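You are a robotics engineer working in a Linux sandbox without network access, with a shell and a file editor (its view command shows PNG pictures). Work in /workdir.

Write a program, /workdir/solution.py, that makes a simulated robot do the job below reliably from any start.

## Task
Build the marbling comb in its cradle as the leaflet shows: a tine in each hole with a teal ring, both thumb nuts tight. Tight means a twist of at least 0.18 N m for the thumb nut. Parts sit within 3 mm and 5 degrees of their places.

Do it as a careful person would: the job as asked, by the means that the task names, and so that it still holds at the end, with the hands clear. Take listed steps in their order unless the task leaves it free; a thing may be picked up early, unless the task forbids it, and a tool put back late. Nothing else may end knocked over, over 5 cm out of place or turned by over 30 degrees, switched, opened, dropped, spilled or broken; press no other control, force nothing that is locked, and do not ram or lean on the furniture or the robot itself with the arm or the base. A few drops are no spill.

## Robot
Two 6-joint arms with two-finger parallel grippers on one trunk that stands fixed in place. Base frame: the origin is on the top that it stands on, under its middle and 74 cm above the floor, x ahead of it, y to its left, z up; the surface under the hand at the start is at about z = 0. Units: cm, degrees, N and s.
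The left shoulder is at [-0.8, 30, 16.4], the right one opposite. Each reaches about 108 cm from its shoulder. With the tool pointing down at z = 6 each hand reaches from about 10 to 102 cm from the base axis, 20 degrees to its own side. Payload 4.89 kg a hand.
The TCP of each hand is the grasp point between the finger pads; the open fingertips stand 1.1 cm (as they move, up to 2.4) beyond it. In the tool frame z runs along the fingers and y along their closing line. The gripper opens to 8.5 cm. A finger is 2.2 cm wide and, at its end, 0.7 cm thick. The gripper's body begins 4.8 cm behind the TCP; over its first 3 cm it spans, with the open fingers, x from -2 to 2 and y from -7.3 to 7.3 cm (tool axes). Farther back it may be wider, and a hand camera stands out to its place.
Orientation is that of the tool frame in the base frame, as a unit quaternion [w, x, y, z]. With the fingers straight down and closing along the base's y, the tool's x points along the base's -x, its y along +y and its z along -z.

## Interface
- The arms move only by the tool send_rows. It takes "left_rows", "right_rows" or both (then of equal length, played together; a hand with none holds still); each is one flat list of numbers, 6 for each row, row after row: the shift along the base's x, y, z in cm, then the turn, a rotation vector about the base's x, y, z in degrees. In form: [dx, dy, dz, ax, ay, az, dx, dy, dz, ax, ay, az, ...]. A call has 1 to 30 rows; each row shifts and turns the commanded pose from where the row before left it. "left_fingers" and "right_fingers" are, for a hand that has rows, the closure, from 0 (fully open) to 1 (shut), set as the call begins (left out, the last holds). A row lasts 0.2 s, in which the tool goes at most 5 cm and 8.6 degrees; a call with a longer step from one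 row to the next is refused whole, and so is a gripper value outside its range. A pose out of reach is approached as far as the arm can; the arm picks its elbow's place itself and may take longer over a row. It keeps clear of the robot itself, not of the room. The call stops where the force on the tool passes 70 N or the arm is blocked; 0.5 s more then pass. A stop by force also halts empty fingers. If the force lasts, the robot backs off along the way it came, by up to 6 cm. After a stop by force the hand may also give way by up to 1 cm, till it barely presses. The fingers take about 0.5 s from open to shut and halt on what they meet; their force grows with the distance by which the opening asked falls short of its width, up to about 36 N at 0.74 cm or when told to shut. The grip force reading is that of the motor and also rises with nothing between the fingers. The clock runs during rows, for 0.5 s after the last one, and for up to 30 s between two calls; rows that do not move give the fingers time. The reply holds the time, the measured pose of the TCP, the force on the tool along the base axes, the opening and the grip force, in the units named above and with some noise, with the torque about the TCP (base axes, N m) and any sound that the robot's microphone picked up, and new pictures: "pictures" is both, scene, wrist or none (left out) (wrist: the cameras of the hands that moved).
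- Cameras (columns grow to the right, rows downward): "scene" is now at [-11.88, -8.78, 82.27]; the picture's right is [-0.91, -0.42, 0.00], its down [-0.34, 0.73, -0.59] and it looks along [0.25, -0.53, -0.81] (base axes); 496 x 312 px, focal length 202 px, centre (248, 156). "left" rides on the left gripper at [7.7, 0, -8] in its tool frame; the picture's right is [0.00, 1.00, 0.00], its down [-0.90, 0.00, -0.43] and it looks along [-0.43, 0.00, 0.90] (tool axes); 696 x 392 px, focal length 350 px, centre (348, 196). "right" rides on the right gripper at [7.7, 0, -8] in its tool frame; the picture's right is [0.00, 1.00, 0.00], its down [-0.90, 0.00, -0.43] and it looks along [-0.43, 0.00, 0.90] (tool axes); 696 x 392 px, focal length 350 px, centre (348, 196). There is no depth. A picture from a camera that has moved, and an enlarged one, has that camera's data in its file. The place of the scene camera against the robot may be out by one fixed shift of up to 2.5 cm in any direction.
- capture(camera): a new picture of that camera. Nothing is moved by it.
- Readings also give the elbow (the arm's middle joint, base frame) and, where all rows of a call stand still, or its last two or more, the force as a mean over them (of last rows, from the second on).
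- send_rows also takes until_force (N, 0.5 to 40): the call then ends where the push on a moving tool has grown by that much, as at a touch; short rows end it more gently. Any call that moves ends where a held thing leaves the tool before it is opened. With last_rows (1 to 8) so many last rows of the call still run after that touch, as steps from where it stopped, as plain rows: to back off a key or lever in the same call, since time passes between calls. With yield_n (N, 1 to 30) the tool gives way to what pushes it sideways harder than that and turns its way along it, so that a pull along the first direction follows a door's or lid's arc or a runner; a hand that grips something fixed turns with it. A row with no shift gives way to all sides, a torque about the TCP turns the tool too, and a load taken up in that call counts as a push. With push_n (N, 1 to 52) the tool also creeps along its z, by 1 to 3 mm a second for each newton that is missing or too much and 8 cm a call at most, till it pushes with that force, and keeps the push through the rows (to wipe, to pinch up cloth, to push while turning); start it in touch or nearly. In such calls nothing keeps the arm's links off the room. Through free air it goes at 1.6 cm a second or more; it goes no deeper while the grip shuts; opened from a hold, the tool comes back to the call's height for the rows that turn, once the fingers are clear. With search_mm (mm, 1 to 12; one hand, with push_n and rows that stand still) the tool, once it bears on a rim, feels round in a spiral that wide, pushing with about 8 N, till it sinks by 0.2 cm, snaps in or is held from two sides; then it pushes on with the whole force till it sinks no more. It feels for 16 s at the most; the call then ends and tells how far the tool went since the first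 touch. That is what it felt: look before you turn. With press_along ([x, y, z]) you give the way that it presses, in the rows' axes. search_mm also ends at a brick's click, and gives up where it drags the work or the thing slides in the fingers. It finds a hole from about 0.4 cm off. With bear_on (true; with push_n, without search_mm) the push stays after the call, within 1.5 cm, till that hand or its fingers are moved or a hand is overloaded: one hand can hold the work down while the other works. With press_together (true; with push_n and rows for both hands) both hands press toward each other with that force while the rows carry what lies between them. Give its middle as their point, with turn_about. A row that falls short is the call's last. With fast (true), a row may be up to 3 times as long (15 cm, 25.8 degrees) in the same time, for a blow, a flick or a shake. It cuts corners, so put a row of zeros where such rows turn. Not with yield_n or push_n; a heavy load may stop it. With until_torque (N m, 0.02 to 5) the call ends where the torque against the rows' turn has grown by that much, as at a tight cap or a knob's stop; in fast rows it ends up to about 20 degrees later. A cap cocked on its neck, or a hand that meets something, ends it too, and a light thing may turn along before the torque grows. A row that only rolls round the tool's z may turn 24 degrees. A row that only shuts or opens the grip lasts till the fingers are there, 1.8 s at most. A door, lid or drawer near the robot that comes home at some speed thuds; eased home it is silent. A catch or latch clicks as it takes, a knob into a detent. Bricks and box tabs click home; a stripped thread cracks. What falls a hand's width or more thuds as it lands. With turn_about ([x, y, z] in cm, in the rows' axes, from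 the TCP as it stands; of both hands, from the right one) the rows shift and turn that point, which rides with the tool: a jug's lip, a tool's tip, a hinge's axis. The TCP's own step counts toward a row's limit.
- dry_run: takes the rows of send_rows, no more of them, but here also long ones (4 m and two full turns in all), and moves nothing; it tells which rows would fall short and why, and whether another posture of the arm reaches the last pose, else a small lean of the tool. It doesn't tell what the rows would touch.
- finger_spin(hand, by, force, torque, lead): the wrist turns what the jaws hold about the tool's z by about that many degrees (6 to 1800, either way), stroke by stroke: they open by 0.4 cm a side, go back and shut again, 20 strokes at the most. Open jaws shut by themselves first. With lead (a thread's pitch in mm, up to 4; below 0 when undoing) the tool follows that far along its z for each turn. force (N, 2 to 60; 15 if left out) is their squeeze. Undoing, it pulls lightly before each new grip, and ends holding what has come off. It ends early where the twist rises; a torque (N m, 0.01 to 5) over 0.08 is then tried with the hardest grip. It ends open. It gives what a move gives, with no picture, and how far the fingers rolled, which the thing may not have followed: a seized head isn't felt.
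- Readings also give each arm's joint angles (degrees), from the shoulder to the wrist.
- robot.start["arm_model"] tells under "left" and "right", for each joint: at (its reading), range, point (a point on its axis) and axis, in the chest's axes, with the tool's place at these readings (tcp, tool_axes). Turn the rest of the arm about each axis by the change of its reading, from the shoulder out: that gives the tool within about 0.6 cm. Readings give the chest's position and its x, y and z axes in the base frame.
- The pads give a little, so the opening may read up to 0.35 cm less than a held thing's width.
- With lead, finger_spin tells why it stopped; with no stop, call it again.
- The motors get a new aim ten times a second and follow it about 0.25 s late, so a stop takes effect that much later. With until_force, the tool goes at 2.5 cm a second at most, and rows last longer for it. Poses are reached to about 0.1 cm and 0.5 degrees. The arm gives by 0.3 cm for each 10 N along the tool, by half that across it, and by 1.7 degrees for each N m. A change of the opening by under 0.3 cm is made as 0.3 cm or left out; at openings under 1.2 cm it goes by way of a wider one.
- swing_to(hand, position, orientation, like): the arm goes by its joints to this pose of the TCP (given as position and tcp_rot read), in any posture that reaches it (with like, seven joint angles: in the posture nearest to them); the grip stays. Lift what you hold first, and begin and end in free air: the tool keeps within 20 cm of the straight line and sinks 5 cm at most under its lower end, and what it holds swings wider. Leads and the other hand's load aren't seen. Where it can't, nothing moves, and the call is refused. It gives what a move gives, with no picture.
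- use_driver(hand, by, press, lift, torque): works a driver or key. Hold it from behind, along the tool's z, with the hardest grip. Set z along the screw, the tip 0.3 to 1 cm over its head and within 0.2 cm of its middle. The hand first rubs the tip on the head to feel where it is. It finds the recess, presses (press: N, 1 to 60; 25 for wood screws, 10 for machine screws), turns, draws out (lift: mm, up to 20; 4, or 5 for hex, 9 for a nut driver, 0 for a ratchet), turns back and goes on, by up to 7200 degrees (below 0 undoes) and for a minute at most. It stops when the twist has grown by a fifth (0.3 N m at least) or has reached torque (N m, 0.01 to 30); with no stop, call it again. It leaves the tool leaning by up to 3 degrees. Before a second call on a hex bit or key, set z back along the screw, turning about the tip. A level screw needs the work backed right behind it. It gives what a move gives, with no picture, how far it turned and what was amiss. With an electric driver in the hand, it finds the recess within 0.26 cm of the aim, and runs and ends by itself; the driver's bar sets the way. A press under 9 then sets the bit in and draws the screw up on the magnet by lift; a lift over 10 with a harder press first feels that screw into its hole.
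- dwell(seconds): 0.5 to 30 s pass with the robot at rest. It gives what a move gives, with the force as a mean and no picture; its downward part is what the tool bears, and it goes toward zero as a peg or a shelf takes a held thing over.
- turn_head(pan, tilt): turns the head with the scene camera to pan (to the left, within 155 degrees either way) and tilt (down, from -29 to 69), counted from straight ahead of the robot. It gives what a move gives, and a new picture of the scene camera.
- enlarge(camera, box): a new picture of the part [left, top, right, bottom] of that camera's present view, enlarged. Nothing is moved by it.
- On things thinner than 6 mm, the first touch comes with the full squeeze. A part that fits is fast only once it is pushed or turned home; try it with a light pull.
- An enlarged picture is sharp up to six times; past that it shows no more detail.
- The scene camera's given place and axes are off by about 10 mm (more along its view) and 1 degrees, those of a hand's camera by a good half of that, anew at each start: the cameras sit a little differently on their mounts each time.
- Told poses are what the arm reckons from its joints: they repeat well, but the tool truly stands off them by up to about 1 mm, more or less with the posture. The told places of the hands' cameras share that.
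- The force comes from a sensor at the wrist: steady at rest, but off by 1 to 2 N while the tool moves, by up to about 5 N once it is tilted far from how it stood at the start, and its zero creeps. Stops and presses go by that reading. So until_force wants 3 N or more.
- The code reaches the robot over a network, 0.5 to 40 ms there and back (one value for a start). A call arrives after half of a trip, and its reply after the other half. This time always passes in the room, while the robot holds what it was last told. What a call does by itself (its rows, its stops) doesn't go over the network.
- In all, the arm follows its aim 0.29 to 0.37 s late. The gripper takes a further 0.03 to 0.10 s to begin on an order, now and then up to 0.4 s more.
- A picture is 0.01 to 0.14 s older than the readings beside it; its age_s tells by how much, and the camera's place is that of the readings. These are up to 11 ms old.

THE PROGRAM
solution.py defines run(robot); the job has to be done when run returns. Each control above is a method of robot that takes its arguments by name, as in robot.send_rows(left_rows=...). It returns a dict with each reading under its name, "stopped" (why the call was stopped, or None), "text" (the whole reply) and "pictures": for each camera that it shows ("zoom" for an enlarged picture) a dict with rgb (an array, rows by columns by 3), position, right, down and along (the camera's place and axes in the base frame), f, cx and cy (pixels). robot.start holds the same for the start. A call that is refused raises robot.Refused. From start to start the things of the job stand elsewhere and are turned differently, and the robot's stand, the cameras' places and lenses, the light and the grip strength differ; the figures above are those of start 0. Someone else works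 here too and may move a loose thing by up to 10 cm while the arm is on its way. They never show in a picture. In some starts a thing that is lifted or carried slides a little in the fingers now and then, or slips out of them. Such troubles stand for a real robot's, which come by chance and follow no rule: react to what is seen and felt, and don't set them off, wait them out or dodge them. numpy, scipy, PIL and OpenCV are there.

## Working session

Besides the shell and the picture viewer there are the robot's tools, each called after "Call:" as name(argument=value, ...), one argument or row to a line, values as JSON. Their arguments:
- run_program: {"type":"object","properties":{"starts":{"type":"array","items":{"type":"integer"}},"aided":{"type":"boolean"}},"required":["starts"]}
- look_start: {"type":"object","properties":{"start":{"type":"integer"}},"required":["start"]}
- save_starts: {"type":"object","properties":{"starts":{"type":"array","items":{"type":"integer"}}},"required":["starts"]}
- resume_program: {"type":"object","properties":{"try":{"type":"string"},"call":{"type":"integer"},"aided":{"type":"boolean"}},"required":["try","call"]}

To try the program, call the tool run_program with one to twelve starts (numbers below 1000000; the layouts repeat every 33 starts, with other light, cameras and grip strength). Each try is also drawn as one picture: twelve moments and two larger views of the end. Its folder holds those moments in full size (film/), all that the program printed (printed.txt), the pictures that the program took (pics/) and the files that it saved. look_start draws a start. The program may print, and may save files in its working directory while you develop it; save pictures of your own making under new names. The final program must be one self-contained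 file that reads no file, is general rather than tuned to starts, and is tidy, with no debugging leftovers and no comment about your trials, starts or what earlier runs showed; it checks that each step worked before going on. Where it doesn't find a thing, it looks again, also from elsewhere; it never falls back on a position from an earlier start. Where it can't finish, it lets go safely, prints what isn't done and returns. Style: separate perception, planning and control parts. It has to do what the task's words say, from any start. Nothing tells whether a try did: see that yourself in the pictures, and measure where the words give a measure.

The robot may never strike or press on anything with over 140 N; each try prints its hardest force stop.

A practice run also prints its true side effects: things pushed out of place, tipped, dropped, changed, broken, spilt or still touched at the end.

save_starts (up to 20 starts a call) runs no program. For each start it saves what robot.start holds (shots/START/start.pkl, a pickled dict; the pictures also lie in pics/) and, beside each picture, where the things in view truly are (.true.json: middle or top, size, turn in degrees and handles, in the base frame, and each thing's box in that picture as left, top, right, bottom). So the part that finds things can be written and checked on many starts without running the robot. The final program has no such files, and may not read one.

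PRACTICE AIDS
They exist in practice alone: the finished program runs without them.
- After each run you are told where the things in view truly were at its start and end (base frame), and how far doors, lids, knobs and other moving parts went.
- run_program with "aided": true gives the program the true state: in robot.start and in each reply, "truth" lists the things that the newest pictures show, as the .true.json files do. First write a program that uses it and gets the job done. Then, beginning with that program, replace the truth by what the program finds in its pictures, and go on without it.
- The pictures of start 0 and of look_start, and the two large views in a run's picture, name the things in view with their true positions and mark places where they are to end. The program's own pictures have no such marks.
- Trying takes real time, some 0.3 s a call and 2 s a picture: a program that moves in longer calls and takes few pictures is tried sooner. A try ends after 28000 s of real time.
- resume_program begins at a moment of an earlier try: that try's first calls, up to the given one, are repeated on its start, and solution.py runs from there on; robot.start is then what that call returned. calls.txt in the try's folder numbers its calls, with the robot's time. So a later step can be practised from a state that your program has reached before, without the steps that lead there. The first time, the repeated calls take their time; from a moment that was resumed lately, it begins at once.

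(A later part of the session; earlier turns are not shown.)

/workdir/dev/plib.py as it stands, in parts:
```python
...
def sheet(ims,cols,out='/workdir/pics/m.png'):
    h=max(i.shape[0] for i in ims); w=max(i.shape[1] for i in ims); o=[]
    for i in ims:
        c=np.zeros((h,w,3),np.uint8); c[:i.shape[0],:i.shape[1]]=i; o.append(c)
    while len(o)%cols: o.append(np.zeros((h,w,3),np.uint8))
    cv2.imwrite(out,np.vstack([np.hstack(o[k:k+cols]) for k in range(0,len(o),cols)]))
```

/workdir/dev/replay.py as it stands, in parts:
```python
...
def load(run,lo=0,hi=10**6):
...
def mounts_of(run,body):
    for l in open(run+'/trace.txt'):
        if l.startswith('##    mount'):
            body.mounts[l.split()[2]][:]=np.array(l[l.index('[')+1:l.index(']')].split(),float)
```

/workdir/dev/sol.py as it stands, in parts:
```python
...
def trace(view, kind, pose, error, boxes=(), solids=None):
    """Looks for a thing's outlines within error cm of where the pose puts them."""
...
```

```bash
cd /workdir/dev; cat parts/60_control*; cat ed.py mk.sh build.sh hook.py replay.py plib.py show.py
```

```text
# =============================================================================
# Control
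# =============================================================================

ROW_SHIFT, ROW_TURN, CALL_ROWS = 4.6, 8.0, 30


class Body:
    """The robot: its latest readings, its cameras, and the moves that it is given."""

    def __init__(self, robot):
        self.robot, self.state = robot, dict(robot.start)
        self.mounts = {side: np.zeros(6) for side in SIDES}  # how far each camera sits off its told place

    def call(self, control, **arguments):
        try:
            reply = getattr(self.robot, control)(**arguments)
        except self.robot.Refused as refusal:
            raise Failure(f"{control} was refused: {refusal}") from refusal
        self.state.update(reply)
        return reply

    # ---- readings ----

    def pose(self, side):
        axes = Rotation.from_quat(np.roll(self.state[side + "_tcp_rot"], -1)).as_matrix()
        return frame(axes, self.state[side + "_position"])

    def joints(self, side):
        return np.delete(np.array(self.state[side + "_joint angles"], float), 2)

    def opening(self, side):
        return self.state[side + "_opening"]

    def holds(self, side, kind):
        return abs(self.opening(side) - kind.hold.width + 0.05) < 0.35 and self.state[side + "_grip_force"] > 6

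    def wrench(self, side):
        """Force on the tool, and torque about the TCP."""
        return np.array(self.state[side + "_ft_force"], float), np.array(self.state[side + "_ft_torque"], float)

    # ---- cameras ----

    def view(self, side, picture, whole=None):
        arm, other = ARMS[side], OTHER[side]
        links = (HEAD_COLUMN + arm.links(self.joints(side), arm.VISIBLE)[arm.ROOT]
                 + ARMS[other].links(self.joints(other), arm.VISIBLE)
                 + hand_shape(self.opening(other)).moved(self.pose(other)))
        fingers = [box.moved(self.pose(side)) for box in finger_boxes(self.opening(side))]
        picture = dict(picture, position=origin(self.pose(side) @ CAMERA))  # so that pictures and moves agree
        return View(side, picture, self.mounts[side], fingers, links, whole)

    def look(self, side):
        return self.view(side, self.call("capture", camera=side)["pictures"][side])

    def magnify(self, side, whole, points):
        """An enlarged picture of the part of the whole view that holds the points."""
        pixels = np.clip(whole.project(points), 0, whole.size)
        size = whole.size * np.clip((np.ptp(pixels, axis=0) / whole.size).max() + 0.03, 0.25, 1)
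        corner = np.clip((pixels.min(0) + pixels.max(0) - size) / 2, 0, whole.size - size)
        box = [int(value) for value in (*corner, *(corner + size))]
        return self.view(side, self.call("enlarge", camera=side, box=box)["pictures"]["zoom"], whole)

    # ---- moves ----

    def rows(self, side, poses, start=None):
        return step_between(np.concatenate([[self.pose(side) if start is None else start], poses[:-1]]), poses)

    def follow(self, side, poses, opening=None, start=None, **options):
        """Takes the tool through the poses, one for each row; tells whether it was stopped.

        The rows lead on from where the tool is, or from the start that it was last sent to.
        """
        rows = self.rows(side, np.asarray(poses), start)
        if opening is not None:
            options[side + "_fingers"] = float(np.clip(1 - opening / FULL_OPENING, 0, 1))
        for first in range(0, len(rows), CALL_ROWS):
            options[side + "_rows"] = rows[first:first + CALL_ROWS].ravel().tolist()
            stopped = self.call("send_rows", **options)["stopped"]
            if stopped and "left the tool" in stopped and not opening:
                raise Dropped(f"the part slipped from the {side} hand")
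            if stopped:
                return True
        return False

    def set_fingers(self, side, opening):
        self.follow(side, [self.pose(side)], opening)

    def glide(self, side, goal, pace=1.0, **options):
        """A straight move at that share of the top speed; tells whether it was stopped."""
        start = self.pose(side)
        return self.follow(side, between(start, goal, eased(effort(step_between(start, goal)) / pace)), **options)

    def settle(self, side, goal, within=0.04):
        """Takes out what is left between the tool and the goal."""
        for _ in range(3):
            left = step_between(self.pose(side), goal)
            if norm(left[:3]) < within and norm(left[3:]) < 6 * within:
                return
            self.glide(side, goal, 0.5)
        if norm(left[:3]) > 0.5 or norm(left[3:]) > 2:
            raise Failure(f"the {side} hand falls short of its aim")

    def lower(self, side, goal, entry, touch):
        """Goes straight down to the goal or a touch, creeping at the end and at that height over it.

        Gives how far the tool stays short.
        """
        heights = [self.pose(side)[2, 3] - goal[2, 3]]
        while heights[-1] > 0:
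            creep = heights[-1] < 0.5 or -0.5 < heights[-1] - entry < 0.6
            heights.append(max(0.0, heights[-1] - (0.1 if creep else 0.3)))
        self.follow(side, shift(z=heights[1:] or [0.0]) @ goal, until_force=touch)
        return self.pose(side)[2, 3] - goal[2, 3]

    def route_poses(self, side, route):
        arm, poses = ARMS[side], []
        for start, end in zip([self.joints(side)] + route, route):
            fine = np.linspace(start, end, 100)
            along = arm.pose(fine)
            spent = np.concatenate([[0], np.cumsum(effort(step_between(along[:-1], along[1:])) + 1e-6)])
            shares = np.interp(eased(spent[-1]) * spent[-1], spent, np.linspace(0, 1, len(fine)))
            poses.append(arm.pose(start + shares[:, None] * (end - start)))
        return np.concatenate(poses)

    def travel(self, side, route, opening=None):
        poses = self.route_poses(side, route)
        if self.follow(side, np.concatenate([poses, poses[-1:]]), opening):
            raise Failure(f"the {side} arm was stopped on its way")
        if swing(self.joints(side), route[-1]) > 8:
            raise Failure(f"the {side} arm did not arrive")

    def can_follow(self, side, route, then=()):
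        """Asks the robot whether it could go along the route, and from there straight through further poses."""
        poses = self.route_poses(side, route)
        picks = np.linspace(len(poses) - 1, 0, min(len(poses), CALL_ROWS - len(then)))[::-1]
        poses = np.array([*poses[np.round(picks).astype(int)], *then])
        try:
            return "every row is in reach" in self.call("dry_run", **{side + "_rows": self.rows(side, poses).ravel().tolist()})["text"]
        except Failure:
            return False


class Crank:
    """A hand at a nut, that turns about the nut's axis and follows its thread; angles grow clockwise."""

    def __init__(self, body, stroke, nut, centre):
        self.body, self.side, self.grip, self.arc = body, stroke.side, stroke.grip, stroke.arc
        self.nut, self.centre, self.angle, self.shut = nut, centre, stroke.arc / 2, False
        self.idle = np.polynomial.Polynomial([0.0])

    def tool(self, angle):
        return shift(*self.centre, self.nut.pose[2, 3]) @ turn(z=-angle) @ self.grip

    def turn_to(self, angle):
        start, pace = self.angle, 0.6 if self.shut else 1.0
        angles = start + (angle - start) * eased(abs(angle - start) / ROW_TURN / pace)
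        sinking = np.minimum(PITCH * (angles - start) / 360, self.nut.local[2, 3] - NUT_DOWN) * self.shut
        if self.body.follow(self.side, shift(z=-sinking) @ self.tool(angles), start=self.tool(start)):
            raise Failure("the hand was stopped as it turned about the nut")
        self.angle, self.nut.local = angle, shift(z=-sinking[-1]) @ self.nut.local

    def take_hold(self, angle=0.0):
        self.let_go()
        self.turn_to(angle)
        self.body.settle(self.side, self.tool(angle), 0.12)
        self.body.set_fingers(self.side, 0)
        self.shut = True
        if not self.body.holds(self.side, NUT):
            raise Failure("the fingers missed the nut")

    def let_go(self):
        if self.shut:
            self.body.set_fingers(self.side, NUT.hold.opening)
            self.shut = False

    def twist(self):
        """The torque about the nut's axis that the wrist feels."""
        force, torque = self.body.wrench(self.side)
        lever = (origin(self.body.pose(self.side)) - vec(*self.centre, 0)) / 100
        return torque[2] + np.cross(lever, force)[2] - self.idle(self.angle)

    def steps(self, angle, size):
        """Turns to the angle in steps, and yields the twist at rest after each."""
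        for angle in np.linspace(self.angle, angle, round(abs(angle - self.angle) / size) + 1)[1:]:
            self.turn_to(angle)
            yield self.twist()

    def tare(self, arc):
        """Learns what the wrist's sensor reads along that arc with the fingers open."""
        self.let_go()
        self.turn_to(0)
        readings = [(self.angle, twist) for end in (arc, 0) for twist in self.steps(end, STEP)]
        self.idle = np.polynomial.Polynomial.fit(*np.transpose(readings), 2)
        print("   idle", np.round(readings, 2)[:, 1])


def effort(steps):
    """How many rows each step takes at the top speed."""
    return np.maximum(norm(steps[..., :3]) / ROW_SHIFT, norm(steps[..., 3:]) / ROW_TURN)


def eased(rows):
    """How far along a move of that many full rows each row ends, if it starts and stops gently."""
    for count in range(1, int(rows) + 6):
        order = np.arange(count)
        sizes = np.minimum(1, np.minimum(0.5 * (order + 1), 0.3 * (count - order)))
        if sizes.sum() >= rows:
            break
    return np.cumsum(sizes) / sizes.sum()


def sub(p,*pairs):
    p='/workdir/dev/parts/'+p; s=open(p).read()
    for a,b in pairs:
        assert s.count(a)==1,(p,s.count(a),a); s=s.replace(a,b)
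    open(p,'w').write(s)
def cut(p,a,b):
    s=open('/workdir/dev/parts/'+p).read(); i=s.index(a); return s[i:s.index(b,i)]
#!/bin/sh
cd /workdir/dev; sh build.sh; cat sol.py hook.py > ../solution.py; python3 -m py_compile ../solution.py
#!/bin/sh
cat /workdir/dev/parts/*.py > /workdir/dev/sol.py


_run = run
def run(robot):
    import sys, traceback, pickle, time, builtins
    sys.path.insert(0, '/workdir/dev')
    from rec import Rec
    np.set_printoptions(suppress=True, linewidth=200, precision=2)
    robot = Rec(robot)
    def dev_print(*a):
        line = ' '.join(map(str, a))
        robot.out.write('## ' + line + '\n')
        if not line.startswith('   ') and not line[:1].isdigit():
            builtins.print(f"[{robot.n}] {line}")
    _run.__globals__['print'] = dev_print
    try:
        _run(robot)
    except Exception:
        dev_print(traceback.format_exc()[-900:])
    dev_print('END', robot.state['time'], 'cpu', round(time.process_time()))
    robot.save()
from plib import *
import pickle, glob
NAMES={'comb spine':SPINE,'comb handle bar':BAR,'thumb nut':NUT,'tine holder':HOLDER,'comb cradle':CRADLE,'comb leaflet':LEAFLET,'comb tine':TINE}
class Fake:
    def __init__(s,st): s.start=st
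def load(run,lo=0,hi=10**6):
    first,log=pickle.load(open(run+'/states.pkl','rb'))
    files=[f[:-4] for f in sorted(glob.glob(run+'/pics/*.png'),key=lambda f:int(f.split('/')[-1].split('_')[0])) if '/000_' not in f]
    calls=[int(l.split()[0]) for l in open(run+'/trace.txt') if l.split()[2:3] in (['capture'],['enlarge']) and l[0]!='#'] if os.path.exists(run+'/trace.txt') else list(range(999))
    body=Body(Fake(first)); views=[]; truth={}
    for (c,cam,st),f,n in zip(log,files,calls):
        if not lo<=n<=hi or (c=='enlarge' and not views): continue
        for t in st.get('truth',[]): truth[(t['name'],round(t['centre'][0]/1.5),round(t['centre'][1]/1.5))]=t
        if cam=='scene': continue
        body.state=st; p=vis0.load(f); v=body.view(cam,p,views[-1].whole if c=='enlarge' else None); v.rgb=p['rgb']; v.name=f.split('/')[-1]; v.side=cam; v.state=st; v.n=n; v.tool=body.pose(cam)
        v.whole=views[-1].whole if c=='enlarge' else v; views.append(v)
    return body,views,list(truth.values())
RUNS=sorted(glob.glob('/workdir/runs/01[56]_start*'),key=lambda r:int(r.split('start')[1]))

def mounts_of(run,body):
    for l in open(run+'/trace.txt'):
        if l.startswith('##    mount'):
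            body.mounts[l.split()[2]][:]=np.array(l[l.index('[')+1:l.index(']')].split(),float)
import sys, importlib, os, subprocess
sys.path.insert(0,'/workdir/dev')
import numpy as np, cv2
np.set_printoptions(suppress=True,linewidth=170,precision=3)
import vis0
from sol import *
import sol
NOLINKS=Capsules.of([((6,-42,0),(6,-42,17),6.5)])
def mkview(path,mount=None,opening=8.5,whole=None,links=NOLINKS):
    p=vis0.load(path); mount=np.zeros(6) if mount is None else mount
    v=View('left' if 'left' in path else 'right',p,mount,[],links,whole); tool=v.told@inverse(CAMERA); v.fingers=[b.moved(tool) for b in finger_boxes(opening)]
    v.rgb=p['rgb']; v.name=path.split('/')[-1]; v.tool=tool; return v
def draw(view,traces=(),scale=2,img=None):
    if img is None: img=cv2.resize(view.rgb[...,::-1],None,fx=scale,fy=scale,interpolation=cv2.INTER_CUBIC).copy()
    for t,pose in traces:
        P=view.project(carry(pose,t.points))
        for p,q,f in zip(P,t.pixels,t.found):
            cv2.circle(img,tuple(np.round(((p+.5)*scale-.5)*16).astype(int).tolist()),12,(0,255,0) if f else (0,0,255),-1,cv2.LINE_AA,4)
            if f: cv2.line(img,tuple(np.round(((p+.5)*scale-.5)*16).astype(int).tolist()),tuple(np.round(((q+.5)*scale-.5)*16).astype(int).tolist()),(255,0,255),1,cv2.LINE_AA,4)
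    return img
def desc(pose): return f"({pose[0,3]:.2f},{pose[1,3]:.2f},{pose[2,3]:.2f}) yaw {yaw_of(pose):.2f} tilt {tilt_of(pose):.1f}"
def sheet(ims,cols,out='/workdir/pics/m.png'):
    h=max(i.shape[0] for i in ims); w=max(i.shape[1] for i in ims); o=[]
    for i in ims:
        c=np.zeros((h,w,3),np.uint8); c[:i.shape[0],:i.shape[1]]=i; o.append(c)
    while len(o)%cols: o.append(np.zeros((h,w,3),np.uint8))
    cv2.imwrite(out,np.vstack([np.hstack(o[k:k+cols]) for k in range(0,len(o),cols)]))
from replay import *
run='/workdir/runs/'+sys.argv[1]; cols=int(sys.argv[2]); sc=float(sys.argv[3]); ims=[]
for a in sys.argv[4:]:
    lo,hi=(map(int,a.split('-')) if '-' in a else (int(a),int(a)))
    for v in load(run,lo-1,hi)[1]:
        if v.n>=lo:
            im=cv2.resize(v.rgb[...,::-1],(int(696*sc),int(392*sc)),interpolation=cv2.INTER_AREA).copy(); cv2.putText(im,f'{v.n} {v.name}',(3,14),0,.5,(0,0,255)); ims.append(im)
sheet(ims,cols)
```

```bash
cd /workdir/dev; cat parts/50_planning*
```

```text
# =============================================================================
# Planning
# =============================================================================

# Room is told in four figures: what the robot's own limits leave, the gap from the arm to the things,
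# the gap from the held part to the things, and the height of hand and part over the travel floor.
CLOSE = np.array([0.0, 0.12, -np.inf, -np.inf])
TRAVEL = np.array([1.5, 2.0, 2.0, 0.0])
AMPLE = 6.0  # more room than this is not told apart
LOW_FLOOR, HIGH_FLOOR = 7.0, 29.0  # over the job's loose things, and over whatever else may stand about
SWING = np.array([1.0, 1.0, 0.7, 0.5, 0.45, 0.25])  # about how far the hand goes for a degree of each joint
TUCKED = np.array([[0, -15, 100, 85, 90, 0], [0, -40, 110, 70, 90, 0]], float)
LEANS = np.array([0, 12, -12, 22, -22, 32, -32, 42, -42, 52], float)
CORNER_LEANS, CORNER_BITE = np.array([24.0, 34, 44]), 0.52  # and how far under a lying head's middle the pads reach
HOVER = 2.0  # a held part is aimed from this far over its seat
STAND_OFF = 9.0  # the empty hand comes and goes along its own axis, and looks from this far back
STOP_OVER_COST = 8.0
MIDDLE = np.array([34.0, 0.0, 0.0])  # where both arms reach with ease
STEP = 7.5  # a nut is turned by whole numbers of this angle
STROKES = (30, 37.5, FACE, 2 * FACE, 3 * FACE, 4 * FACE)  # whole faces keep the pads flat on the nut


@dataclass
class Rig:
    """An arm as it is to move: its opening, and the part that it holds with its pose in the tool frame."""

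    side: str
    opening: float
    kind: Kind = None
    held: np.ndarray = None


@dataclass
class Move:
    """One carry: which hand takes the part, how (the tool's pose in the part's frame), and where to."""

    cost: float
    side: str
    grip: np.ndarray
    seat: Seat


@dataclass
class Stroke:
    """How a nut is turned: which hand, its pose from the nut's foot at the stroke's start, and how far it turns."""

    cost: float
    side: str
    grip: np.ndarray
    arc: float


@cache
def grips(kind, to_carry=True):
    """The tool's poses, in a part's frame, in which it can be held, and what each costs.

    A round part is carried only so that the camera sees past it to its seat.  A tine can also be
    held by the very corner of the pads, which leaves the fingers clear of the table as it lies.
    """
    lean, offset = grid(LEANS[(LEANS > -15) | (kind.period > 0) | (not to_carry)], kind.hold.offsets)
    slant, low_corner = np.radians(np.abs(lean)), np.interp(np.abs(lean), [0, 20, 45], [1.1, 0.6, 0.3])
    tips = vec(offset + np.sign(lean) * (1.1 * np.cos(slant) - low_corner), 0, kind.hold.lowest + 1.1 * np.sin(slant))
    poses = shift(*tips.T) @ tool_axes(0, lean)
    costs = (lean / np.where(lean < 0, 16, 25)) ** 2 + 0.3 * np.abs(offset)
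    if kind is TINE:
        slant = np.radians(90 - LYING_TILT - CORNER_LEANS)
        tips = shift(1.1 - CORNER_BITE / 2 / np.sin(slant), 0, CORNER_BITE / 2 / np.cos(slant))
        poses = np.concatenate([poses, shift(z=HEAD) @ tool_axes(0, CORNER_LEANS) @ tips])
        costs = np.concatenate([costs, 2 + ((CORNER_LEANS - 34) / 20) ** 2])
    poses = poses @ shift(z=-finger_reach(kind.hold.width))
    centres, radii = hand_shape(kind.hold.opening).moved(poses).spheres()
    clear = np.min([box.distance(centres) - radii for box in kind.boxes], (0, 2)) > 0.2
    return poses[clear], costs[clear]


def turns(kind):
    """The turns about its upright that leave a part as it is."""
    return turn(z=np.arange(0, 360, kind.period or 15))


def swing(start, end):
    return norm((end - start) * SWING)


class Planner:
    """Chooses postures and routes from what is known of the robot and the table."""

    def __init__(self, body, world):
        self.body, self.world, self.rest, self.known = body, world, {}, {}
        self.failed = []  # parts, and moves that did not work out with them

    def idle(self, side):
        """The posture of the other arm while this one works."""
        return self.rest.get(OTHER[side], self.body.joints(OTHER[side]))

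    def room(self, rig, joints, idle=None):
        """The four figures of room for each posture; idle is the other arm's posture, if not the present one."""
        joints = np.asarray(joints, float)
        room = np.full(joints.shape[:-1] + (4,), -np.inf)
        arm, other = ARMS[rig.side], OTHER[rig.side]
        able = arm.slack(np.nan_to_num(joints)) > -1
        if not able.any():
            return room
        joints, idle = joints[able], self.body.joints(other) if idle is None else idle
        tool, links = arm.pose(joints), arm.links(joints)
        idle_tool, idle_opening = ARMS[other].pose(idle), self.body.opening(other)
        hand = hand_keep_out(rig.opening).moved(tool)
        beside = HEAD_COLUMN + ARMS[other].links(idle)
        rest_of_robot = beside + hand_keep_out(idle_opening).moved(idle_tool)
        limits = [arm.slack(joints), (hand + links[arm.WRIST]).gaps(links[arm.ROOT]).min(-1) - KEEP_OUT,
                  (hand + links[arm.MOVING]).gaps(rest_of_robot).min(-1) - KEEP_OUT]
        hand = hand_shape(rig.opening).moved(tool)
        limits.append(10 * (self.gap(links[arm.SHOULDERS]) - 0.15))
        arm_gap = np.minimum(self.gap(hand), self.gap(links[arm.OUTER]) - 0.8)
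        load_gap, height = np.full(len(joints), AMPLE), self.height(hand)
        if rig.kind:
            load = rig.kind.hold.rods.moved(tool @ np.broadcast_to(rig.held, able.shape + (4, 4))[able])
            robot = links[arm.ROOT] + beside + hand_shape(idle_opening).moved(idle_tool)
            limits.append(2 * (load.gaps(robot).min(-1) - 0.3))
            load_gap, height = self.gap(load), np.minimum(height, self.height(load))
        room[able] = np.stack([np.min(limits, 0), arm_gap, load_gap, height], -1)
        return room

    def gap(self, rods):
        """The least gap from the rods to the table and the things on it."""
        centres, radii = rods.spheres()
        gaps = np.minimum(centres[..., 2] - radii, AMPLE)
        for thing in self.world.things:
            near = norm(centres - thing.middle()) < radii + 1.3 * thing.kind.size + AMPLE
            points, sizes = centres[near], np.broadcast_to(radii, near.shape)[near]
            if len(points):
                gaps[near] = np.min([gaps[near]] + [box.distance(points) - sizes for box in thing.boxes()], 0)
        return gaps.min(-1)

    def height(self, rods):
        """How far the rods stay over the travel floor, which is low only round the job's things."""
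        ends, radii = np.concatenate([rods.a, rods.b], -2), np.tile(rods.radius, 2)
        away = np.full(ends.shape[:-1], np.inf)
        for thing in self.world.things if self.rest else ():
            if thing.kind is not LEAFLET:
                away = np.minimum(away, norm((ends - thing.middle())[..., :2]) - thing.kind.size)
        return (ends[..., 2] - radii - np.interp(away, [16, 30], [LOW_FLOOR, HIGH_FLOOR])).min(-1)

    # ---- routes ----

    def route(self, rig, goal):
        """Postures that lead from the present one to the goal in straight legs of the joints, or None."""
        arm = ARMS[rig.side]
        ends = np.stack([self.body.joints(rig.side), goal])
        ends_room = np.maximum(self.room(rig, ends), -20)

        def passable(joints):
            easing = ends_room - 0.1 + 0.12 * swing(joints[:, None], ends)[..., None]
            return (self.room(rig, joints) >= np.minimum(easing.min(1), TRAVEL)).all(-1)

        def leg_is_free(start, end):
            return passable(np.linspace(start, end, int(swing(start, end) / 1.5) + 3)[1:-1]).all()

        if leg_is_free(*ends):
            return [goal]
        line = arm.pose(np.linspace(*ends, 5))
        outward = unit((origin(line) - arm.foot) * [1, 1, 0])
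        stops = [arm.joints(shift(*(out * outward + up * UP).T) @ line)
                 for out, up in ((0, 4), (0, 10), (0, 22), (7, 4), (12, 12), (-10, 10), (-20, 22))]
        headings = np.concatenate([ends[:, 0], np.arange(ends[:, 0].min() - 30, ends[:, 0].max() + 31, 30)])
        heading, posture, roll = grid(headings, range(len(TUCKED)), ends[:, 5])
        stops.append(TUCKED[posture] + np.outer(heading, np.eye(6)[0]) + np.outer(roll, np.eye(6)[5]))
        stops = np.concatenate(stops)
        stops = np.concatenate([ends, stops[(self.room(rig, stops) >= TRAVEL).all(-1)]])
        lengths, checked = swing(stops[:, None], stops) + 8, set()
        lengths[0, 1] = 0
        for _ in range(250):
            before, way = dijkstra(lengths, indices=0, return_predecessors=True)[1], [1]
            if before[1] < 0:
                break
            while way[0]:
                way.insert(0, before[way[0]])
            for leg in zip(way, way[1:]):
                if leg not in checked and not leg_is_free(*stops[list(leg)]):
                    lengths[leg] = 0
                    break
                checked.add(leg)
            else:
                return list(stops[way[1:]])
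        return None

    def choose_rests(self):
        """For each arm, the folded posture in which it is least in the other one's way."""
        places = np.concatenate([carry(self.world.all(CRADLE)[0].pose, dots([-10, -5, 0, 5, 10], [0], 12))]
                                + [[thing.middle() + 6 * UP] for thing in self.world.things if thing.kind.hold])
        place, yaw, lean = grid(range(len(places)), np.arange(0, 360, 45), (0, 25))
        chosen = {}
        for side, arm in ARMS.items():
            working = ARMS[OTHER[side]]
            joints = working.joints(shift(*places[place].T) @ tool_axes(yaw, lean))
            joints = joints[working.slack(np.nan_to_num(joints)) > 0]
            busy = working.links(joints)[arm.MOVING] + hand_keep_out(4).moved(working.pose(joints))
            rests = TUCKED[0] + np.outer(np.arange(-165, 166, 15), np.eye(6)[0])
            rests = rests[(self.room(Rig(side, FULL_OPENING), rests, TUCKED[0] - [90, 0, 0, 0, 0, 0]) >= TRAVEL).all(-1)]
            gaps = [np.minimum(busy.gaps(arm.links(rest) + hand_keep_out(4).moved(arm.pose(rest))).min(-1), 6).sum()
                    for rest in rests]
            chosen[side] = rests[np.argmax(np.array(gaps) / max(len(joints), 1) - 0.0005 * np.abs(rests[:, 0]))]
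        self.rest = chosen

    def sweep(self, side):
        """The headings between which the arm's shoulder can turn from its rest without meeting a thing."""
        arm, headings = ARMS[side], np.arange(-180.0, 181, 2)
        links = arm.links(TUCKED[0] + np.outer(headings, np.eye(6)[0]))
        barred, rest = headings[self.gap(links[arm.SHOULDERS]) < 0.3], self.rest[side][0]
        return barred[barred < rest].max(initial=-180) - 3, barred[barred > rest].min(initial=180) + 3

    # ---- viewpoints ----

    def viewpoints(self, sides, points, weights, distance, unlike=()):
        """Hands and postures whose camera sees the most of the weighted points, the best first.

        Postures in which the tool is turned like one of the unlike poses count less.
        """
        aims, left = [], weights.copy()
        while len(aims) < 10 and left.max() > 0.05 * weights.max():
            aims.append(points[left.argmax()])
            left[norm(points - aims[-1]) < 0.3 * distance] = 0
        aims.append(np.average(points, axis=0, weights=weights))
        aim, yaw, slope = grid(range(len(aims)), np.arange(0, 360, 30), (0, 18, 36))
        axes = (tool_axes(yaw, slope - 25.5) @ CAMERA)[:, :3, :3]
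        tools = frame(axes, np.array(aims)[aim] - distance * axes[:, :, 2]) @ inverse(CAMERA)
        leaflets, choices = [box for thing in self.world.all(LEAFLET) for box in thing.boxes()], []
        for side in sides:
            arm, other, idle = ARMS[side], ARMS[OTHER[side]], self.idle(side)
            rig, joints = Rig(side, self.body.opening(side)), arm.joints(tools)
            low, high = self.sweep(side) if self.rest else (-180, 180)
            fine = ((self.room(rig, joints, idle) >= TRAVEL + [0.5, 0.5, 0, 0]).all(-1)
                    & (joints[:, 0] > low) & (joints[:, 0] < high))
            joints, poses = joints[fine], tools[fine]
            in_tool = carry(inverse(poses), points)
            x, y, z = np.moveaxis(carry(inverse(CAMERA), in_tool), -1, 0)
            seen = (np.abs(x) < 0.88 * z) & (np.abs(y) < 0.48 * z) & (norm(vec(x, y, z)) < 1.5 * distance)
            for box in finger_boxes(rig.opening):
                seen &= ~box.blocks(origin(CAMERA), in_tool)
            worth = 1 / (1 + swing(self.body.joints(side), joints) / 400)
            for pose in unlike:
                worth = worth * np.clip(norm(step_between(pose, poses)[:, 3:]) / 110, 0.05, 1)
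            in_the_way = HEAD_COLUMN + other.links(idle, arm.VISIBLE) + hand_shape(4)[8:].moved(other.pose(idle))
            for k in np.argsort(-(seen @ weights) * worth)[:50]:
                links = in_the_way + arm.links(joints[k], arm.VISIBLE)[arm.ROOT]
                clear = ~hidden(origin(poses[k] @ CAMERA), points[seen[k]], leaflets, links)
                choices.append((weights[seen[k]] @ clear * worth[k], side, joints[k]))
        return [choice[1:] for choice in sorted(choices, key=lambda choice: -choice[0]) if choice[0] > 0]

    # ---- carries ----

    def strain(self, side, kind, tools, held, rise, stand_off=STAND_OFF):
        """What it costs to work at each pose of the tool; infinite where it cannot be done.

        The empty hand needs its stand-off behind the pose, the loaded one a rise above it.
        """
        arm, idle, (low, high) = ARMS[side], self.idle(side), self.sweep(side)
        joints = arm.joints(np.stack([tools, tools @ shift(z=-stand_off), shift(z=rise) @ tools]))
        with np.errstate(invalid="ignore"):
            fine = ((swing(joints[:1], joints) < 45) & (joints[..., 0] > low) & (joints[..., 0] < high)).all(0)
        room = np.full(tools.shape[:-2] + (4,), np.inf)
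        for stage, loaded in zip(joints, (False, False, True)):
            load = (kind, np.broadcast_to(held, tools.shape)[fine]) if loaded else ()
            room[fine] = np.minimum(room[fine], self.room(Rig(side, kind.hold.opening, *load), stage[fine], idle))
            fine &= (room >= CLOSE).all(-1)
        cost = 6 * np.clip(1 - room[..., 0] / 3.2, 0, 1) ** 2 + 2 * np.clip(1 - room[..., 1] / 0.6, 0, 1) ** 2
        return np.where(fine, cost, np.inf)

    def ways(self, side, kind, pose, rise):
        """What it costs to hold a part at that pose, for each of its grips and turns."""
        key = (side, kind, rise, np.array([pose] + [thing.pose for thing in self.world.things]).tobytes())
            holds = grips(kind)[0][:, None]
            self.known[key] = self.strain(side, kind, pose @ turns(kind) @ holds, inverse(holds), rise)

    def moves(self, part, seat):
        """The carries that take the part straight to the seat, the best first."""
        kind, moves = part.kind, []
        holds, costs = grips(kind)
        for side in SIDES:
            with self.world.supposing(without=[part]):
                takes = self.ways(side, kind, part.pose, lift_for(part))
                if not np.isfinite(takes).any():
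                    continue
                puts = np.min([self.ways(side, kind, shift(z=fall) @ seat.pose, seat.depth + HOVER) + fall / 2
                               for fall in seat.falls], 0)
            reach = swing(self.body.joints(side), ARMS[side].joints(part.pose @ turns(kind) @ holds[:, None]))
            totals = takes + np.nan_to_num(reach) / 250 + (costs + puts.min(1))[:, None]
            for failed in [move for tried, move in self.failed if tried is part and move.side == side]:
                totals += 1.5 * (norm(step_between(failed.grip, turns(kind) @ holds[:, None])[..., 3:]) < 25)
            moves += [Move(totals[g, t], side, turns(kind)[t] @ holds[g], seat)
                      for g, t in np.argwhere(np.isfinite(totals))]
        return sorted(moves, key=lambda move: move.cost)

    def cost(self, part, seat):
        return min([move.cost for move in self.moves(part, seat)[:1]], default=np.inf)

    def can_take(self, part):
        """Whether a hand can take the part up without much strain."""
        with self.world.supposing(without=[part]):
            return any((self.ways(side, part.kind, part.pose, lift_for(part)).min(1) + grips(part.kind)[1]).min()
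                       < STOP_OVER_COST for side in SIDES)

    def free_seats(self, part, near):
        """Places where the part can be set down for a while: in a holder, then on the table near that point."""
        kind, bare = part.kind, self.world.bare
        seats = [seat for holder in self.world.all(HOLDER) if kind is TINE for seat in holder_seats(holder)]
        middles = bare[(bare[:, :2] % 2 == 0).all(1)]
        place, heading = grid(range(len(middles)), kind.headings(15 if kind.period else 30))
        poses, rods = flat(*middles[place, :2].T, heading), kind.hold.rods.moved(kind.rest)
        patch = dots(*(np.arange(axis.min() - 1.5, axis.max() + 1.6) for axis in np.concatenate([rods.a, rods.b]).T[:2]), 0)
        poses = poses[np.isin(np.round(carry(poses, patch)) @ [1000, 1, 0], bare @ [1000, 1, 0]).mean(1) > 0.95]
        centres, radii = rods.moved(poses).spheres()
        gaps = np.min([(box.distance(centres) - radii).min(-1) for box in self.world.boxes(but=[part])], 0)
        variety = np.random.default_rng(0).exponential(12, len(poses))
        ranks = norm((origin(poses) - near)[:, :2]) + 8 * np.clip(3.5 - gaps, 0, None) + variety
        poses = poses[[k for k in np.argsort(ranks) if gaps[k] > 1.3]]
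        return ([seat for seat in seats if not self.world.occupant(seat)]
                + [Seat(None, pose @ kind.rest, falls=(0.0, 0.2)) for pose in poses[:70]])

    def stop_overs(self, part, seats, built=()):
        """Carries to places from which the part can go on to each of the seats, once those parts are built in."""
        found, ahead = [], origin(seats[0].pose)
        for count, stop in enumerate(self.free_seats(part, ahead + 20 * unit(MIDDLE - ahead))):
            with self.world.supposing(without=[part]), self.world.supposing_built(built):
                onward = max(self.cost(Thing(part.kind, stop.local, stop.base), seat) for seat in seats)
            if np.isfinite(onward):
                found += [Move(move.cost + onward, move.side, move.grip, stop) for move in self.moves(part, stop)[:2]]
            if found and min(move.cost for move in found) < 2 * grips(part.kind)[1][-1] * (part.kind is TINE) + 3 + 0.2 * count:
                break
        return sorted(found, key=lambda move: move.cost)

    def options(self, part, seat, patience):
        """Carries that bring the part on toward the seat: straight ones up to that cost, stop-overs, the rest."""
        straight = self.moves(part, seat)
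        yield from [move for move in straight if move.cost < patience][:10]
        yield from self.stop_overs(part, [seat])[:8]
        yield from [move for move in straight if move.cost >= patience][:10]

    def pairs(self, parts, seats):
        """Which part is to go to which seat, as cost, part and seat; the easiest first."""
        with self.world.supposing(without=[part for part in parts if part.kind is TINE]):
            costs = np.array([[min(self.cost(part, seat), 3 * STOP_OVER_COST) for seat in seats] for part in parts])
        pairs = [(costs[p, s], parts[p], seats[s]) for p, s in zip(*linear_sum_assignment(costs))]
        return sorted(pairs, key=lambda pair: pair[0])

    def puts(self, rig, seat):
        """How the held part can be turned in the seat, and from what height it is let go; the best first."""
        turned, fall = grid(range(len(turns(rig.kind))), seat.falls)
        turned = turns(rig.kind)[turned]
        tools = shift(z=fall) @ seat.pose @ turned @ inverse(rig.held)
        costs = (self.strain(rig.side, rig.kind, tools, rig.held, seat.depth + HOVER) + fall
                 + np.nan_to_num(swing(self.body.joints(rig.side), ARMS[rig.side].joints(tools))) / 250)
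        return [(turned[k], fall[k]) for k in np.argsort(costs) if np.isfinite(costs[k])]

    def strokes(self, seat):
        """Ways to turn a nut clockwise on that stud, the best first."""
        (holds, costs), strokes = grips(NUT, to_carry=False), []
        down = shift(*origin(seat.pose) + (NUT_DOWN - seat.local[2, 3]) * UP)
        axes = turn(z=-np.arange(0, 360, STEP)) @ holds[:, None]
        for side in SIDES:
            with self.world.supposing(without=[self.world.occupant(seat)]):
                turning, coming = (self.strain(side, NUT, down @ axes, inverse(holds[:, None]), NUT_CATCH, back)
                                   for back in (0.0, STAND_OFF))
            joints = ARMS[side].joints(down @ axes)
            smooth = np.nan_to_num(swing(joints, np.roll(joints, 1, 1)), nan=99) < 15
            worst = turning
            for count, arc in enumerate(np.arange(STEP, STROKES[-1] + 1, STEP), 1):
                worst = np.maximum(worst, np.roll(np.where(smooth, turning, np.inf), -count, 1))
                totals = (np.maximum(worst, np.roll(coming, -(count // 2), 1)) + 0.3 * costs[:, None]
                          + 300 / arc + 2 * (arc < FACE))
                strokes += [Stroke(totals[g, t], side, axes[g, t], arc) for g, t in enumerate(totals.argmin(1))
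                            if arc in STROKES and np.isfinite(totals[g, t])]
        return sorted(strokes, key=lambda stroke: stroke.cost)


def lift_for(part):
    """How far a part has to be raised to be clear of where it sits."""
    return max(LOW_FLOOR + 0.5 - part.pose[2, 3], 3.0 if part.base is None else SHANK + 1.5 if part.kind is TINE else 4.0)
```

```bash
cd /workdir/runs; ls | tail -12; grep -n "^##" 030_start5/trace.txt | grep -n -B3 -A14 "lies" | head -120
```

```text
029_start5
029_start9
030_start0
030_start2
030_start23
030_start4
030_start5
030_start9
031_start4
032_start4
033_start23
034_start23
20-91:##    lowered -0.16 0.0 0.33 [-1.5 -0.1 -0.1]
21-98:##    held 0.98 0.88 [ 0.11  0.   -0.07 -0.01  0.6   0.01]
22-103:##    lowered 0.0 0.16 0.29 [-1.2 -0.1  0. ]
23:107:##    lies 0.47 0.93 [ 0.16  0.02  0.   -0.    0.   -0.66]
24:111:##    lies 0.6 1.0 [ 0.08 -0.13  0.   -0.    0.    0.74]
25-142:## Trying again, as the tine was not found again.
26-149:## 161 carry spine left 3.1 [ 26.3 -23.3   0. ] [ 20.5 -41.    4.8]
27-151:##    confirm spine 1.0 0.83 [ 0.28  0.14 -0.    0.    0.    1.1 ]
28-154:##    confirm spine 1.0 0.81 [-0.01  0.04  0.    0.    0.   -0.02]
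29-162:##    held 1.0 0.48 [ 0.01 -0.11  0.03 -0.03 -0.23 -0.01]
30-166:##    held 0.94 0.48 [ 0.01  0.01 -0.   -0.01  0.08 -0.06]
31-167:##    base 1.0 0.14 [ 0.02  0.02 -0.04  0.06 -0.07  0.  ]
32-170:##    held 0.94 0.48 [-0.    0.    0.   -0.03 -0.01  0.03]
33-175:##    lowered 0.0 0.0 0.01 [-0.9 -0.6  3.4]
34-179:##    base 0.9 0.42 [ 0.03 -0.   -0.01  0.17  0.07  0.02]
35-180:##    seated 1.0 0.84 [-0.03  0.04  0.02 -0.18 -0.19 -0.09] [-0.01  0.04 -0.01 -0.04  0.04  0.05]
36-188:## 198 carry tine left 0.6 [ 23.2 -13.7   0.4] [ 19.6 -33.5   1.4]
37-190:##    confirm tine holder 1.0 0.74 [ 0.03  0.02 -0.    0.    0.    0.02]
38-191:##    base 1.0 0.75 [-0.   -0.02 -0.05 -0.01  0.03 -0.01]
```

```bash
cd /workdir/runs; grep -n "^##" 030_start9/trace.txt | grep -B8 -A10 "lies" | head -120
```

```text
75:## Trying again, as the thumb nut is not where it was.
79:## 120 carry thumb nut right 2.9 [ 22.4 -82.7   0. ] [ 32. -30.   0.]
81:##    confirm thumb nut 0.97 0.97 [-0.01  0.03  0.   -0.    0.   -0.  ]
84:##    confirm thumb nut 1.0 1.0 [ 0.02  0.01  0.    0.    0.   -0.  ]
93:##    held 0.99 0.89 [-0.01 -0.05 -0.   -0.17 -1.19  0.04]
98:##    held 0.95 0.89 [-0.02  0.    0.   -0.12 -0.39  0.02]
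104:##    held 0.91 0.88 [ 0.01  0.   -0.   -0.02 -0.07  0.  ]
109:##    lowered 0.0 0.0 0.03 [0.7 0.  0.7]
113:##    lies 0.92 1.0 [ 0.09 -0.1   0.   -0.    0.   -0.  ]
118:## 153 carry tine right 6.1 [ 15.  -80.8   0.4] [ 29.4 -17.4   0.1]
120:##    confirm tine holder 0.99 0.94 [ 0.08  0.06 -0.   -0.   -0.    0.19]
121:##    base 0.99 0.94 [-0.03  0.   -0.03 -0.04 -0.04  0.04]
122:##    tine? 0.79 1.0 0.27
125:##    confirm tine holder 0.99 0.94 [-0.04 -0.01 -0.   -0.   -0.    0.03]
126:##    base 0.99 0.95 [-0.    0.    0.   -0.04 -0.02  0.04]
127:##    tine? 0.94 0.99 0.18
136:##    held 0.97 0.87 [-0.08 -0.03  0.03 -0.37 -0.34  0.25]
141:##    held 0.95 0.86 [ 0.02  0.02 -0.01 -0.27  0.08  0.18]
147:##    held 0.95 0.86 [-0.02 -0.    0.01 -0.23 -0.22  0.16]
150:##    lowered 0.0 0.0 0.06 [0.8 1.5 0.2]
154:##    lies 0.47 0.95 [ 0.21  0.11  0.    0.    0.   -2.11]
158:##    lies 0.62 1.0 [0.1  0.15 0.   0.   0.   3.1 ]
191:## Trying again, as the tine was not found again.
198:## 225 carry tine right 6.8 [ 13.6 -77.    0.4] [ 28.  -31.3   0.1]
200:##    confirm tine holder 0.99 0.97 [ 0.01  0.05 -0.   -0.   -0.    0.03]
201:##    base 1.0 0.97 [-0.04 -0.01 -0.04 -0.1   0.03  0.02]
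202:##    tine? 0.93 0.99 0.26
205:##    confirm tine holder 1.0 0.98 [-0.   -0.01 -0.   -0.   -0.   -0.04]
206:##    base 1.0 0.98 [-0.03 -0.01 -0.03 -0.07  0.03  0.  ]
207:##    tine? 0.77 0.99 0.17
216:##    held 0.98 0.87 [-0.12  0.01  0.06 -0.97  0.32  0.65]
222:##    held 0.96 0.87 [ 0.08 -0.   -0.05  0.05  0.59 -0.05]
228:##    held 0.96 0.86 [-0.03 -0.02  0.01  0.1   0.04 -0.07]
233:##    lowered 0.0 0.0 -0.05 [ 0.9 -1.5  0.7]
237:##    lies 0.91 0.95 [ 0.06 -0.04 -0.    0.   -0.    2.52]
242:## 266 carry tine right 6.4 [ 12.3 -73.2   0.4] [ 34.  -47.3   0.1]
244:##    confirm tine holder 1.0 0.98 [-0.01  0.01 -0.   -0.   -0.   -0.03]
245:##    base 1.0 0.98 [-0.02 -0.01 -0.03 -0.07  0.01  0.04]
246:##    tine? 0.79 0.99 0.25
249:##    confirm tine holder 0.99 0.99 [ 0.03  0.   -0.    0.   -0.    0.02]
250:##    base 0.99 0.99 [-0.05 -0.03 -0.05 -0.09  0.04  0.06]
251:##    tine? 0.89 0.99 0.19
260:##    held 0.95 0.87 [-0.22 -0.03  0.11  0.3  -0.92 -0.2 ]
266:##    held 0.94 0.86 [ 0.12 -0.01 -0.07 -0.03  0.47  0.02]
272:##    held 0.96 0.86 [ 0.08  0.03 -0.05 -0.14  0.37  0.1 ]
277:##    lowered 0.0 0.0 -0.04 [ 1.  -1.9  1. ]
281:##    lies 0.79 0.95 [-0.08  0.09 -0.   -0.   -0.   -1.41]
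288:## 309 carry spine left 3.2 [ 14.1 -22.6   0. ] [ 20.4 -41.    4.8]
290:##    confirm spine 1.0 0.85 [-0.02 -0.03 -0.    0.   -0.    0.  ]
293:##    confirm spine 1.0 0.83 [-0.03  0.01 -0.    0.   -0.   -0.02]
301:##    held 0.99 0.57 [-0.06  0.04  0.01 -0.   -0.09  0.14]
305:##    held 0.9 0.57 [ 0.01  0.   -0.    0.11  0.05 -0.11]
306:##    base 1.0 0.16 [ 0.02 -0.03 -0.03  0.1  -0.06  0.04]
311:##    held 0.89 0.56 [-0.   -0.03  0.    0.09 -0.02  0.08]
316:##    lowered 0.0 0.0 0.03 [0.3 1.5 4.2]
320:##    base 0.81 0.47 [0.03 0.   0.05 0.14 0.14 0.01]
321:##    seated 0.5 0.86 [-0.04  0.01  0.01  0.02 -0.26  0.01] [-0.04  0.01  0.01 -0.04  0.01  0.02]
```

```bash
cd /workdir/dev; sed -n 66,112p ../runs/030_start5/trace.txt | cut -c1-220; cat > t30.py <<'E'
from replay import *
ims=[]
for run,ns in (('030_start5',None),('030_start9',None)):
    run='/workdir/runs/'+run
    lines=open(run+'/trace.txt').read().split('\n')
    last=None; ns=[]
    for l in lines:
        if l[:1].isdigit() and l.split()[2]=='capture': last=int(l.split()[0])
        if l.startswith('##    lies'): ns.append((last,l))
    for n,l in ns:
        body,views,_=load(run,n,n); mounts_of(run,body); v=views[0]
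        print(run,n,l)
        im=cv2.resize(v.rgb[...,::-1],None,fx=1,fy=1).copy(); cv2.putText(im,f'{run[-6:]} {n} {l[6:22]}',(3,14),0,.5,(0,0,255)); ims.append(im)
sheet(ims,2)
E
sh build.sh; python3 t30.py
```

```text
52 95.0 enlarge
##    held 0.96 0.88 [-0.02  0.03 -0.   -0.1  -0.12  0.06]
53 96.1 send_rows r n1 d[-0.02 0.06 0.0 0.22 0.14 -0.01]  p[30.47 -33.01 4.13] F[-1.1 0.1 0.3] T[0.03 -0.11 0.17] o1.17 g21.1 
54 97.0 send_rows r n1 d[0.06 -0.01 0.01 -0.22 -0.23 0.14]  p[30.52 -33.1 4.12] F[-1.5 -0.2 0.4] T[0.08 -0.14 0.21] o1.17 g21.0 
55 97.8 send_rows r n1 d[0.01 0.08 0.02 0.22 0.14 -0.01]  p[30.55 -32.93 4.12] F[-1.5 -0.1 0.0] T[0.03 -0.14 0.21] o1.17 g20.6 
56 99.2 send_rows r n7 d[-0.02 -0.09 -1.28 -0.22 -0.23 0.14] {'until_force': 4.0} p[30.53 -33.05 3.56] F[-1.2 0.0 0.0] T[0.01 -0.11 0.17] o1.17 g20.8 TOUCH
##    lowered 0.0 0.0 0.72 [-1.2  0.   0. ]
57 100.5 send_rows r n3 d[0.0 0.0 1.5 0.0 0.0 0.0]  p[30.52 -33.07 5.07] F[-1.6 0.3 -0.2] T[-0.05 -0.1 0.2] o1.17 g20.9 
58 101.6 send_rows r n2 d[0.09 0.18 -0.93 0.15 0.15 0.17]  p[30.58 -32.85 4.12] F[-1.4 -0.2 0.4] T[0.06 -0.15 0.2] o1.17 g20.6 
59 102.5 send_rows r n1 d[0.03 -0.04 0.02 0.17 0.11 0.12]  p[30.65 -32.95 4.1] F[-1.5 -0.1 0.0] T[0.01 -0.13 0.21] o1.17 g21.1 
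60 103.4 send_rows r n1 d[-0.04 0.06 0.04 -0.17 -0.2 -0.35]  p[30.59 -32.86 4.21] F[-1.3 -0.3 0.2] T[0.04 -0.13 0.17] o1.17 g20.6 
61 103.4 capture
62 103.4 enlarge
##    held 0.97 0.88 [ 0.04 -0.02 -0.03 -0.04  0.19  0.03]
63 104.4 send_rows r n1 d[-0.0 -0.02 -0.09 0.3 -0.02 0.09]  p[30.58 -32.86 4.12] F[-1.6 -0.1 0.0] T[0.01 -0.14 0.21] o1.17 g20.8 
64 105.3 send_rows r n1 d[0.01 -0.02 -0.0 -0.4 0.06 0.24]  p[30.58 -32.85 4.12] F[-1.5 -0.2 0.3] T[0.06 -0.16 0.21] o1.17 g20.6 
65 106.2 send_rows r n1 d[0.01 -0.03 -0.0 0.35 0.02 -0.39]  p[30.64 -32.9 4.08] F[-1.3 0.1 0.0] T[-0.01 -0.08 0.19] o1.17 g20.7 
66 107.7 send_rows r n7 d[-0.05 0.02 -1.26 -0.06 -0.34 0.19] {'until_force': 4.0} p[30.64 -32.84 3.45] F[-2.3 0.2 3.1] T[0.24 -0.33 0.26] o1.17 g21.3 TOUCH
##    lowered 0.16 0.0 0.63 [-2.3  0.2  3.1]
67 108.9 send_rows r n3 d[0.0 0.0 1.5 0.0 0.0 0.0]  p[30.57 -32.9 4.98] F[-1.4 -0.2 -0.3] T[-0.01 -0.1 0.18] o1.17 g21.3 
68 110.0 send_rows r n2 d[-0.15 -0.26 -0.86 -0.05 0.38 0.13]  p[30.44 -33.14 4.11] F[-1.2 0.0 0.1] T[0.0 -0.12 0.18] o1.17 g21.2 
69 110.0 capture
70 110.0 enlarge
##    held 0.94 0.88 [ 0.01  0.01 -0.01 -0.07  0.07  0.05]
71 111.9 send_rows r n7 d[-0.02 -0.02 -1.3 0.02 -0.19 -0.09] {'until_force': 4.0} p[30.43 -33.14 3.14] F[-1.5 -0.1 -0.1] T[0.0 -0.12 0.18] o1.17 g20.7 TOUCH
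##    lowered -0.16 0.0 0.33 [-1.5 -0.1 -0.1]
72 113.2 send_rows r n3 d[0.0 0.0 1.5 0.0 0.0 0.0]  p[30.4 -33.16 4.66] F[-1.6 -0.2 -0.4] T[-0.02 -0.12 0.19] o1.17 g20.6 
73 114.1 send_rows r n1 d[-0.04 0.21 -0.55 0.02 -0.19 -0.09]  p[30.38 -32.97 4.13] F[-1.2 -0.2 -0.1] T[0.01 -0.11 0.15] o1.17 g21.5 
74 115.0 send_rows r n1 d[-0.02 0.02 -0.02 -0.27 0.11 -0.02]  p[30.38 -32.97 4.12] F[-1.7 -0.2 0.3] T[0.04 -0.16 0.19] o1.17 g20.8 
75 115.9 send_rows r n1 d[-0.02 0.02 -0.01 0.47 0.07 -0.08]  p[30.31 -32.88 4.1] F[-1.9 0.1 0.2] T[0.0 -0.17 0.22] o1.17 g20.9 
76 115.9 capture
77 115.9 enlarge
##    held 0.98 0.88 [ 0.11  0.   -0.07 -0.01  0.6   0.01]
78 117.0 send_rows r n1 d[0.05 -0.07 -0.05 0.1 -0.16 0.36]  p[30.39 -32.98 4.11] F[-1.5 -0.1 0.0] T[0.01 -0.14 0.2] o1.17 g20.7 
79 117.9 send_rows r n1 d[-0.03 0.03 -0.06 0.37 -0.29 -0.16]  p[30.37 -32.98 4.02] F[-1.5 0.0 0.1] T[0.0 -0.14 0.19] o1.17 g21.4 
80 118.8 send_rows r n1 d[-0.01 0.03 0.03 0.03 0.1 -0.12]  p[30.33 -32.91 4.01] F[-1.6 0.0 -0.2] T[-0.02 -0.14 0.21] o1.17 g20.5 
81 120.7 send_rows r n7 d[0.03 -0.04 -1.26 -0.05 0.11 0.07] {'until_force': 4.0} p[30.4 -32.97 3.04] F[-1.2 -0.1 0.0] T[0.01 -0.09 0.16] o1.17 g21.1 TOUCH
##    lowered 0.0 0.16 0.29 [-1.2 -0.1  0. ]
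82 121.8 send_rows r n1 d[0.0 0.0 0.0 0.0 0.0 0.0] {'right_fingers': 0.72} p[30.4 -32.97 3.04] F[-1.3 0.2 -0.1] T[-0.03 -0.08 0.17] o2.37 g0.0 
83 124.2 send_rows r n9 d[3.44 5.91 5.85 0.0 0.0 0.0]  p[33.79 -27.05 8.85] F[-1.6 0.1 0.1] T[-0.01 -0.15 0.19] o2.37 g0.0 
84 124.2 capture
##    lies 0.47 0.93 [ 0.16  0.02  0.   -0.    0.   -0.66]
85 124.2 dry_run
86 126.3 send_rows r n6 d[-1.98 -3.81 5.28 20.74 -12.05 0.18]  p[31.88 -30.85 14.09] F[-1.0 0.1 -0.3] T[-0.05 -0.12 0.09] o2.37 g0.1 
87 126.3 capture
##    lies 0.6 1.0 [ 0.08 -0.13  0.   -0.    0.    0.74]
88 126.3 dry_run
/workdir/runs/030_start5 84 ##    lies 0.47 0.93 [ 0.16  0.02  0.   -0.    0.   -0.66]
/workdir/runs/030_start5 87 ##    lies 0.6 1.0 [ 0.08 -0.13  0.   -0.    0.    0.74]
/workdir/runs/030_start9 90 ##    lies 0.92 1.0 [ 0.09 -0.1   0.   -0.    0.   -0.  ]
/workdir/runs/030_start9 119 ##    lies 0.47 0.95 [ 0.21  0.11  0.    0.    0.   -2.11]
/workdir/runs/030_start9 122 ##    lies 0.62 1.0 [0.1  0.15 0.   0.   0.   3.1 ]
/workdir/runs/030_start9 188 ##    lies 0.91 0.95 [ 0.06 -0.04 -0.    0.   -0.    2.52]
/workdir/runs/030_start9 220 ##    lies 0.79 0.95 [-0.08  0.09 -0.   -0.   -0.   -1.41]
```

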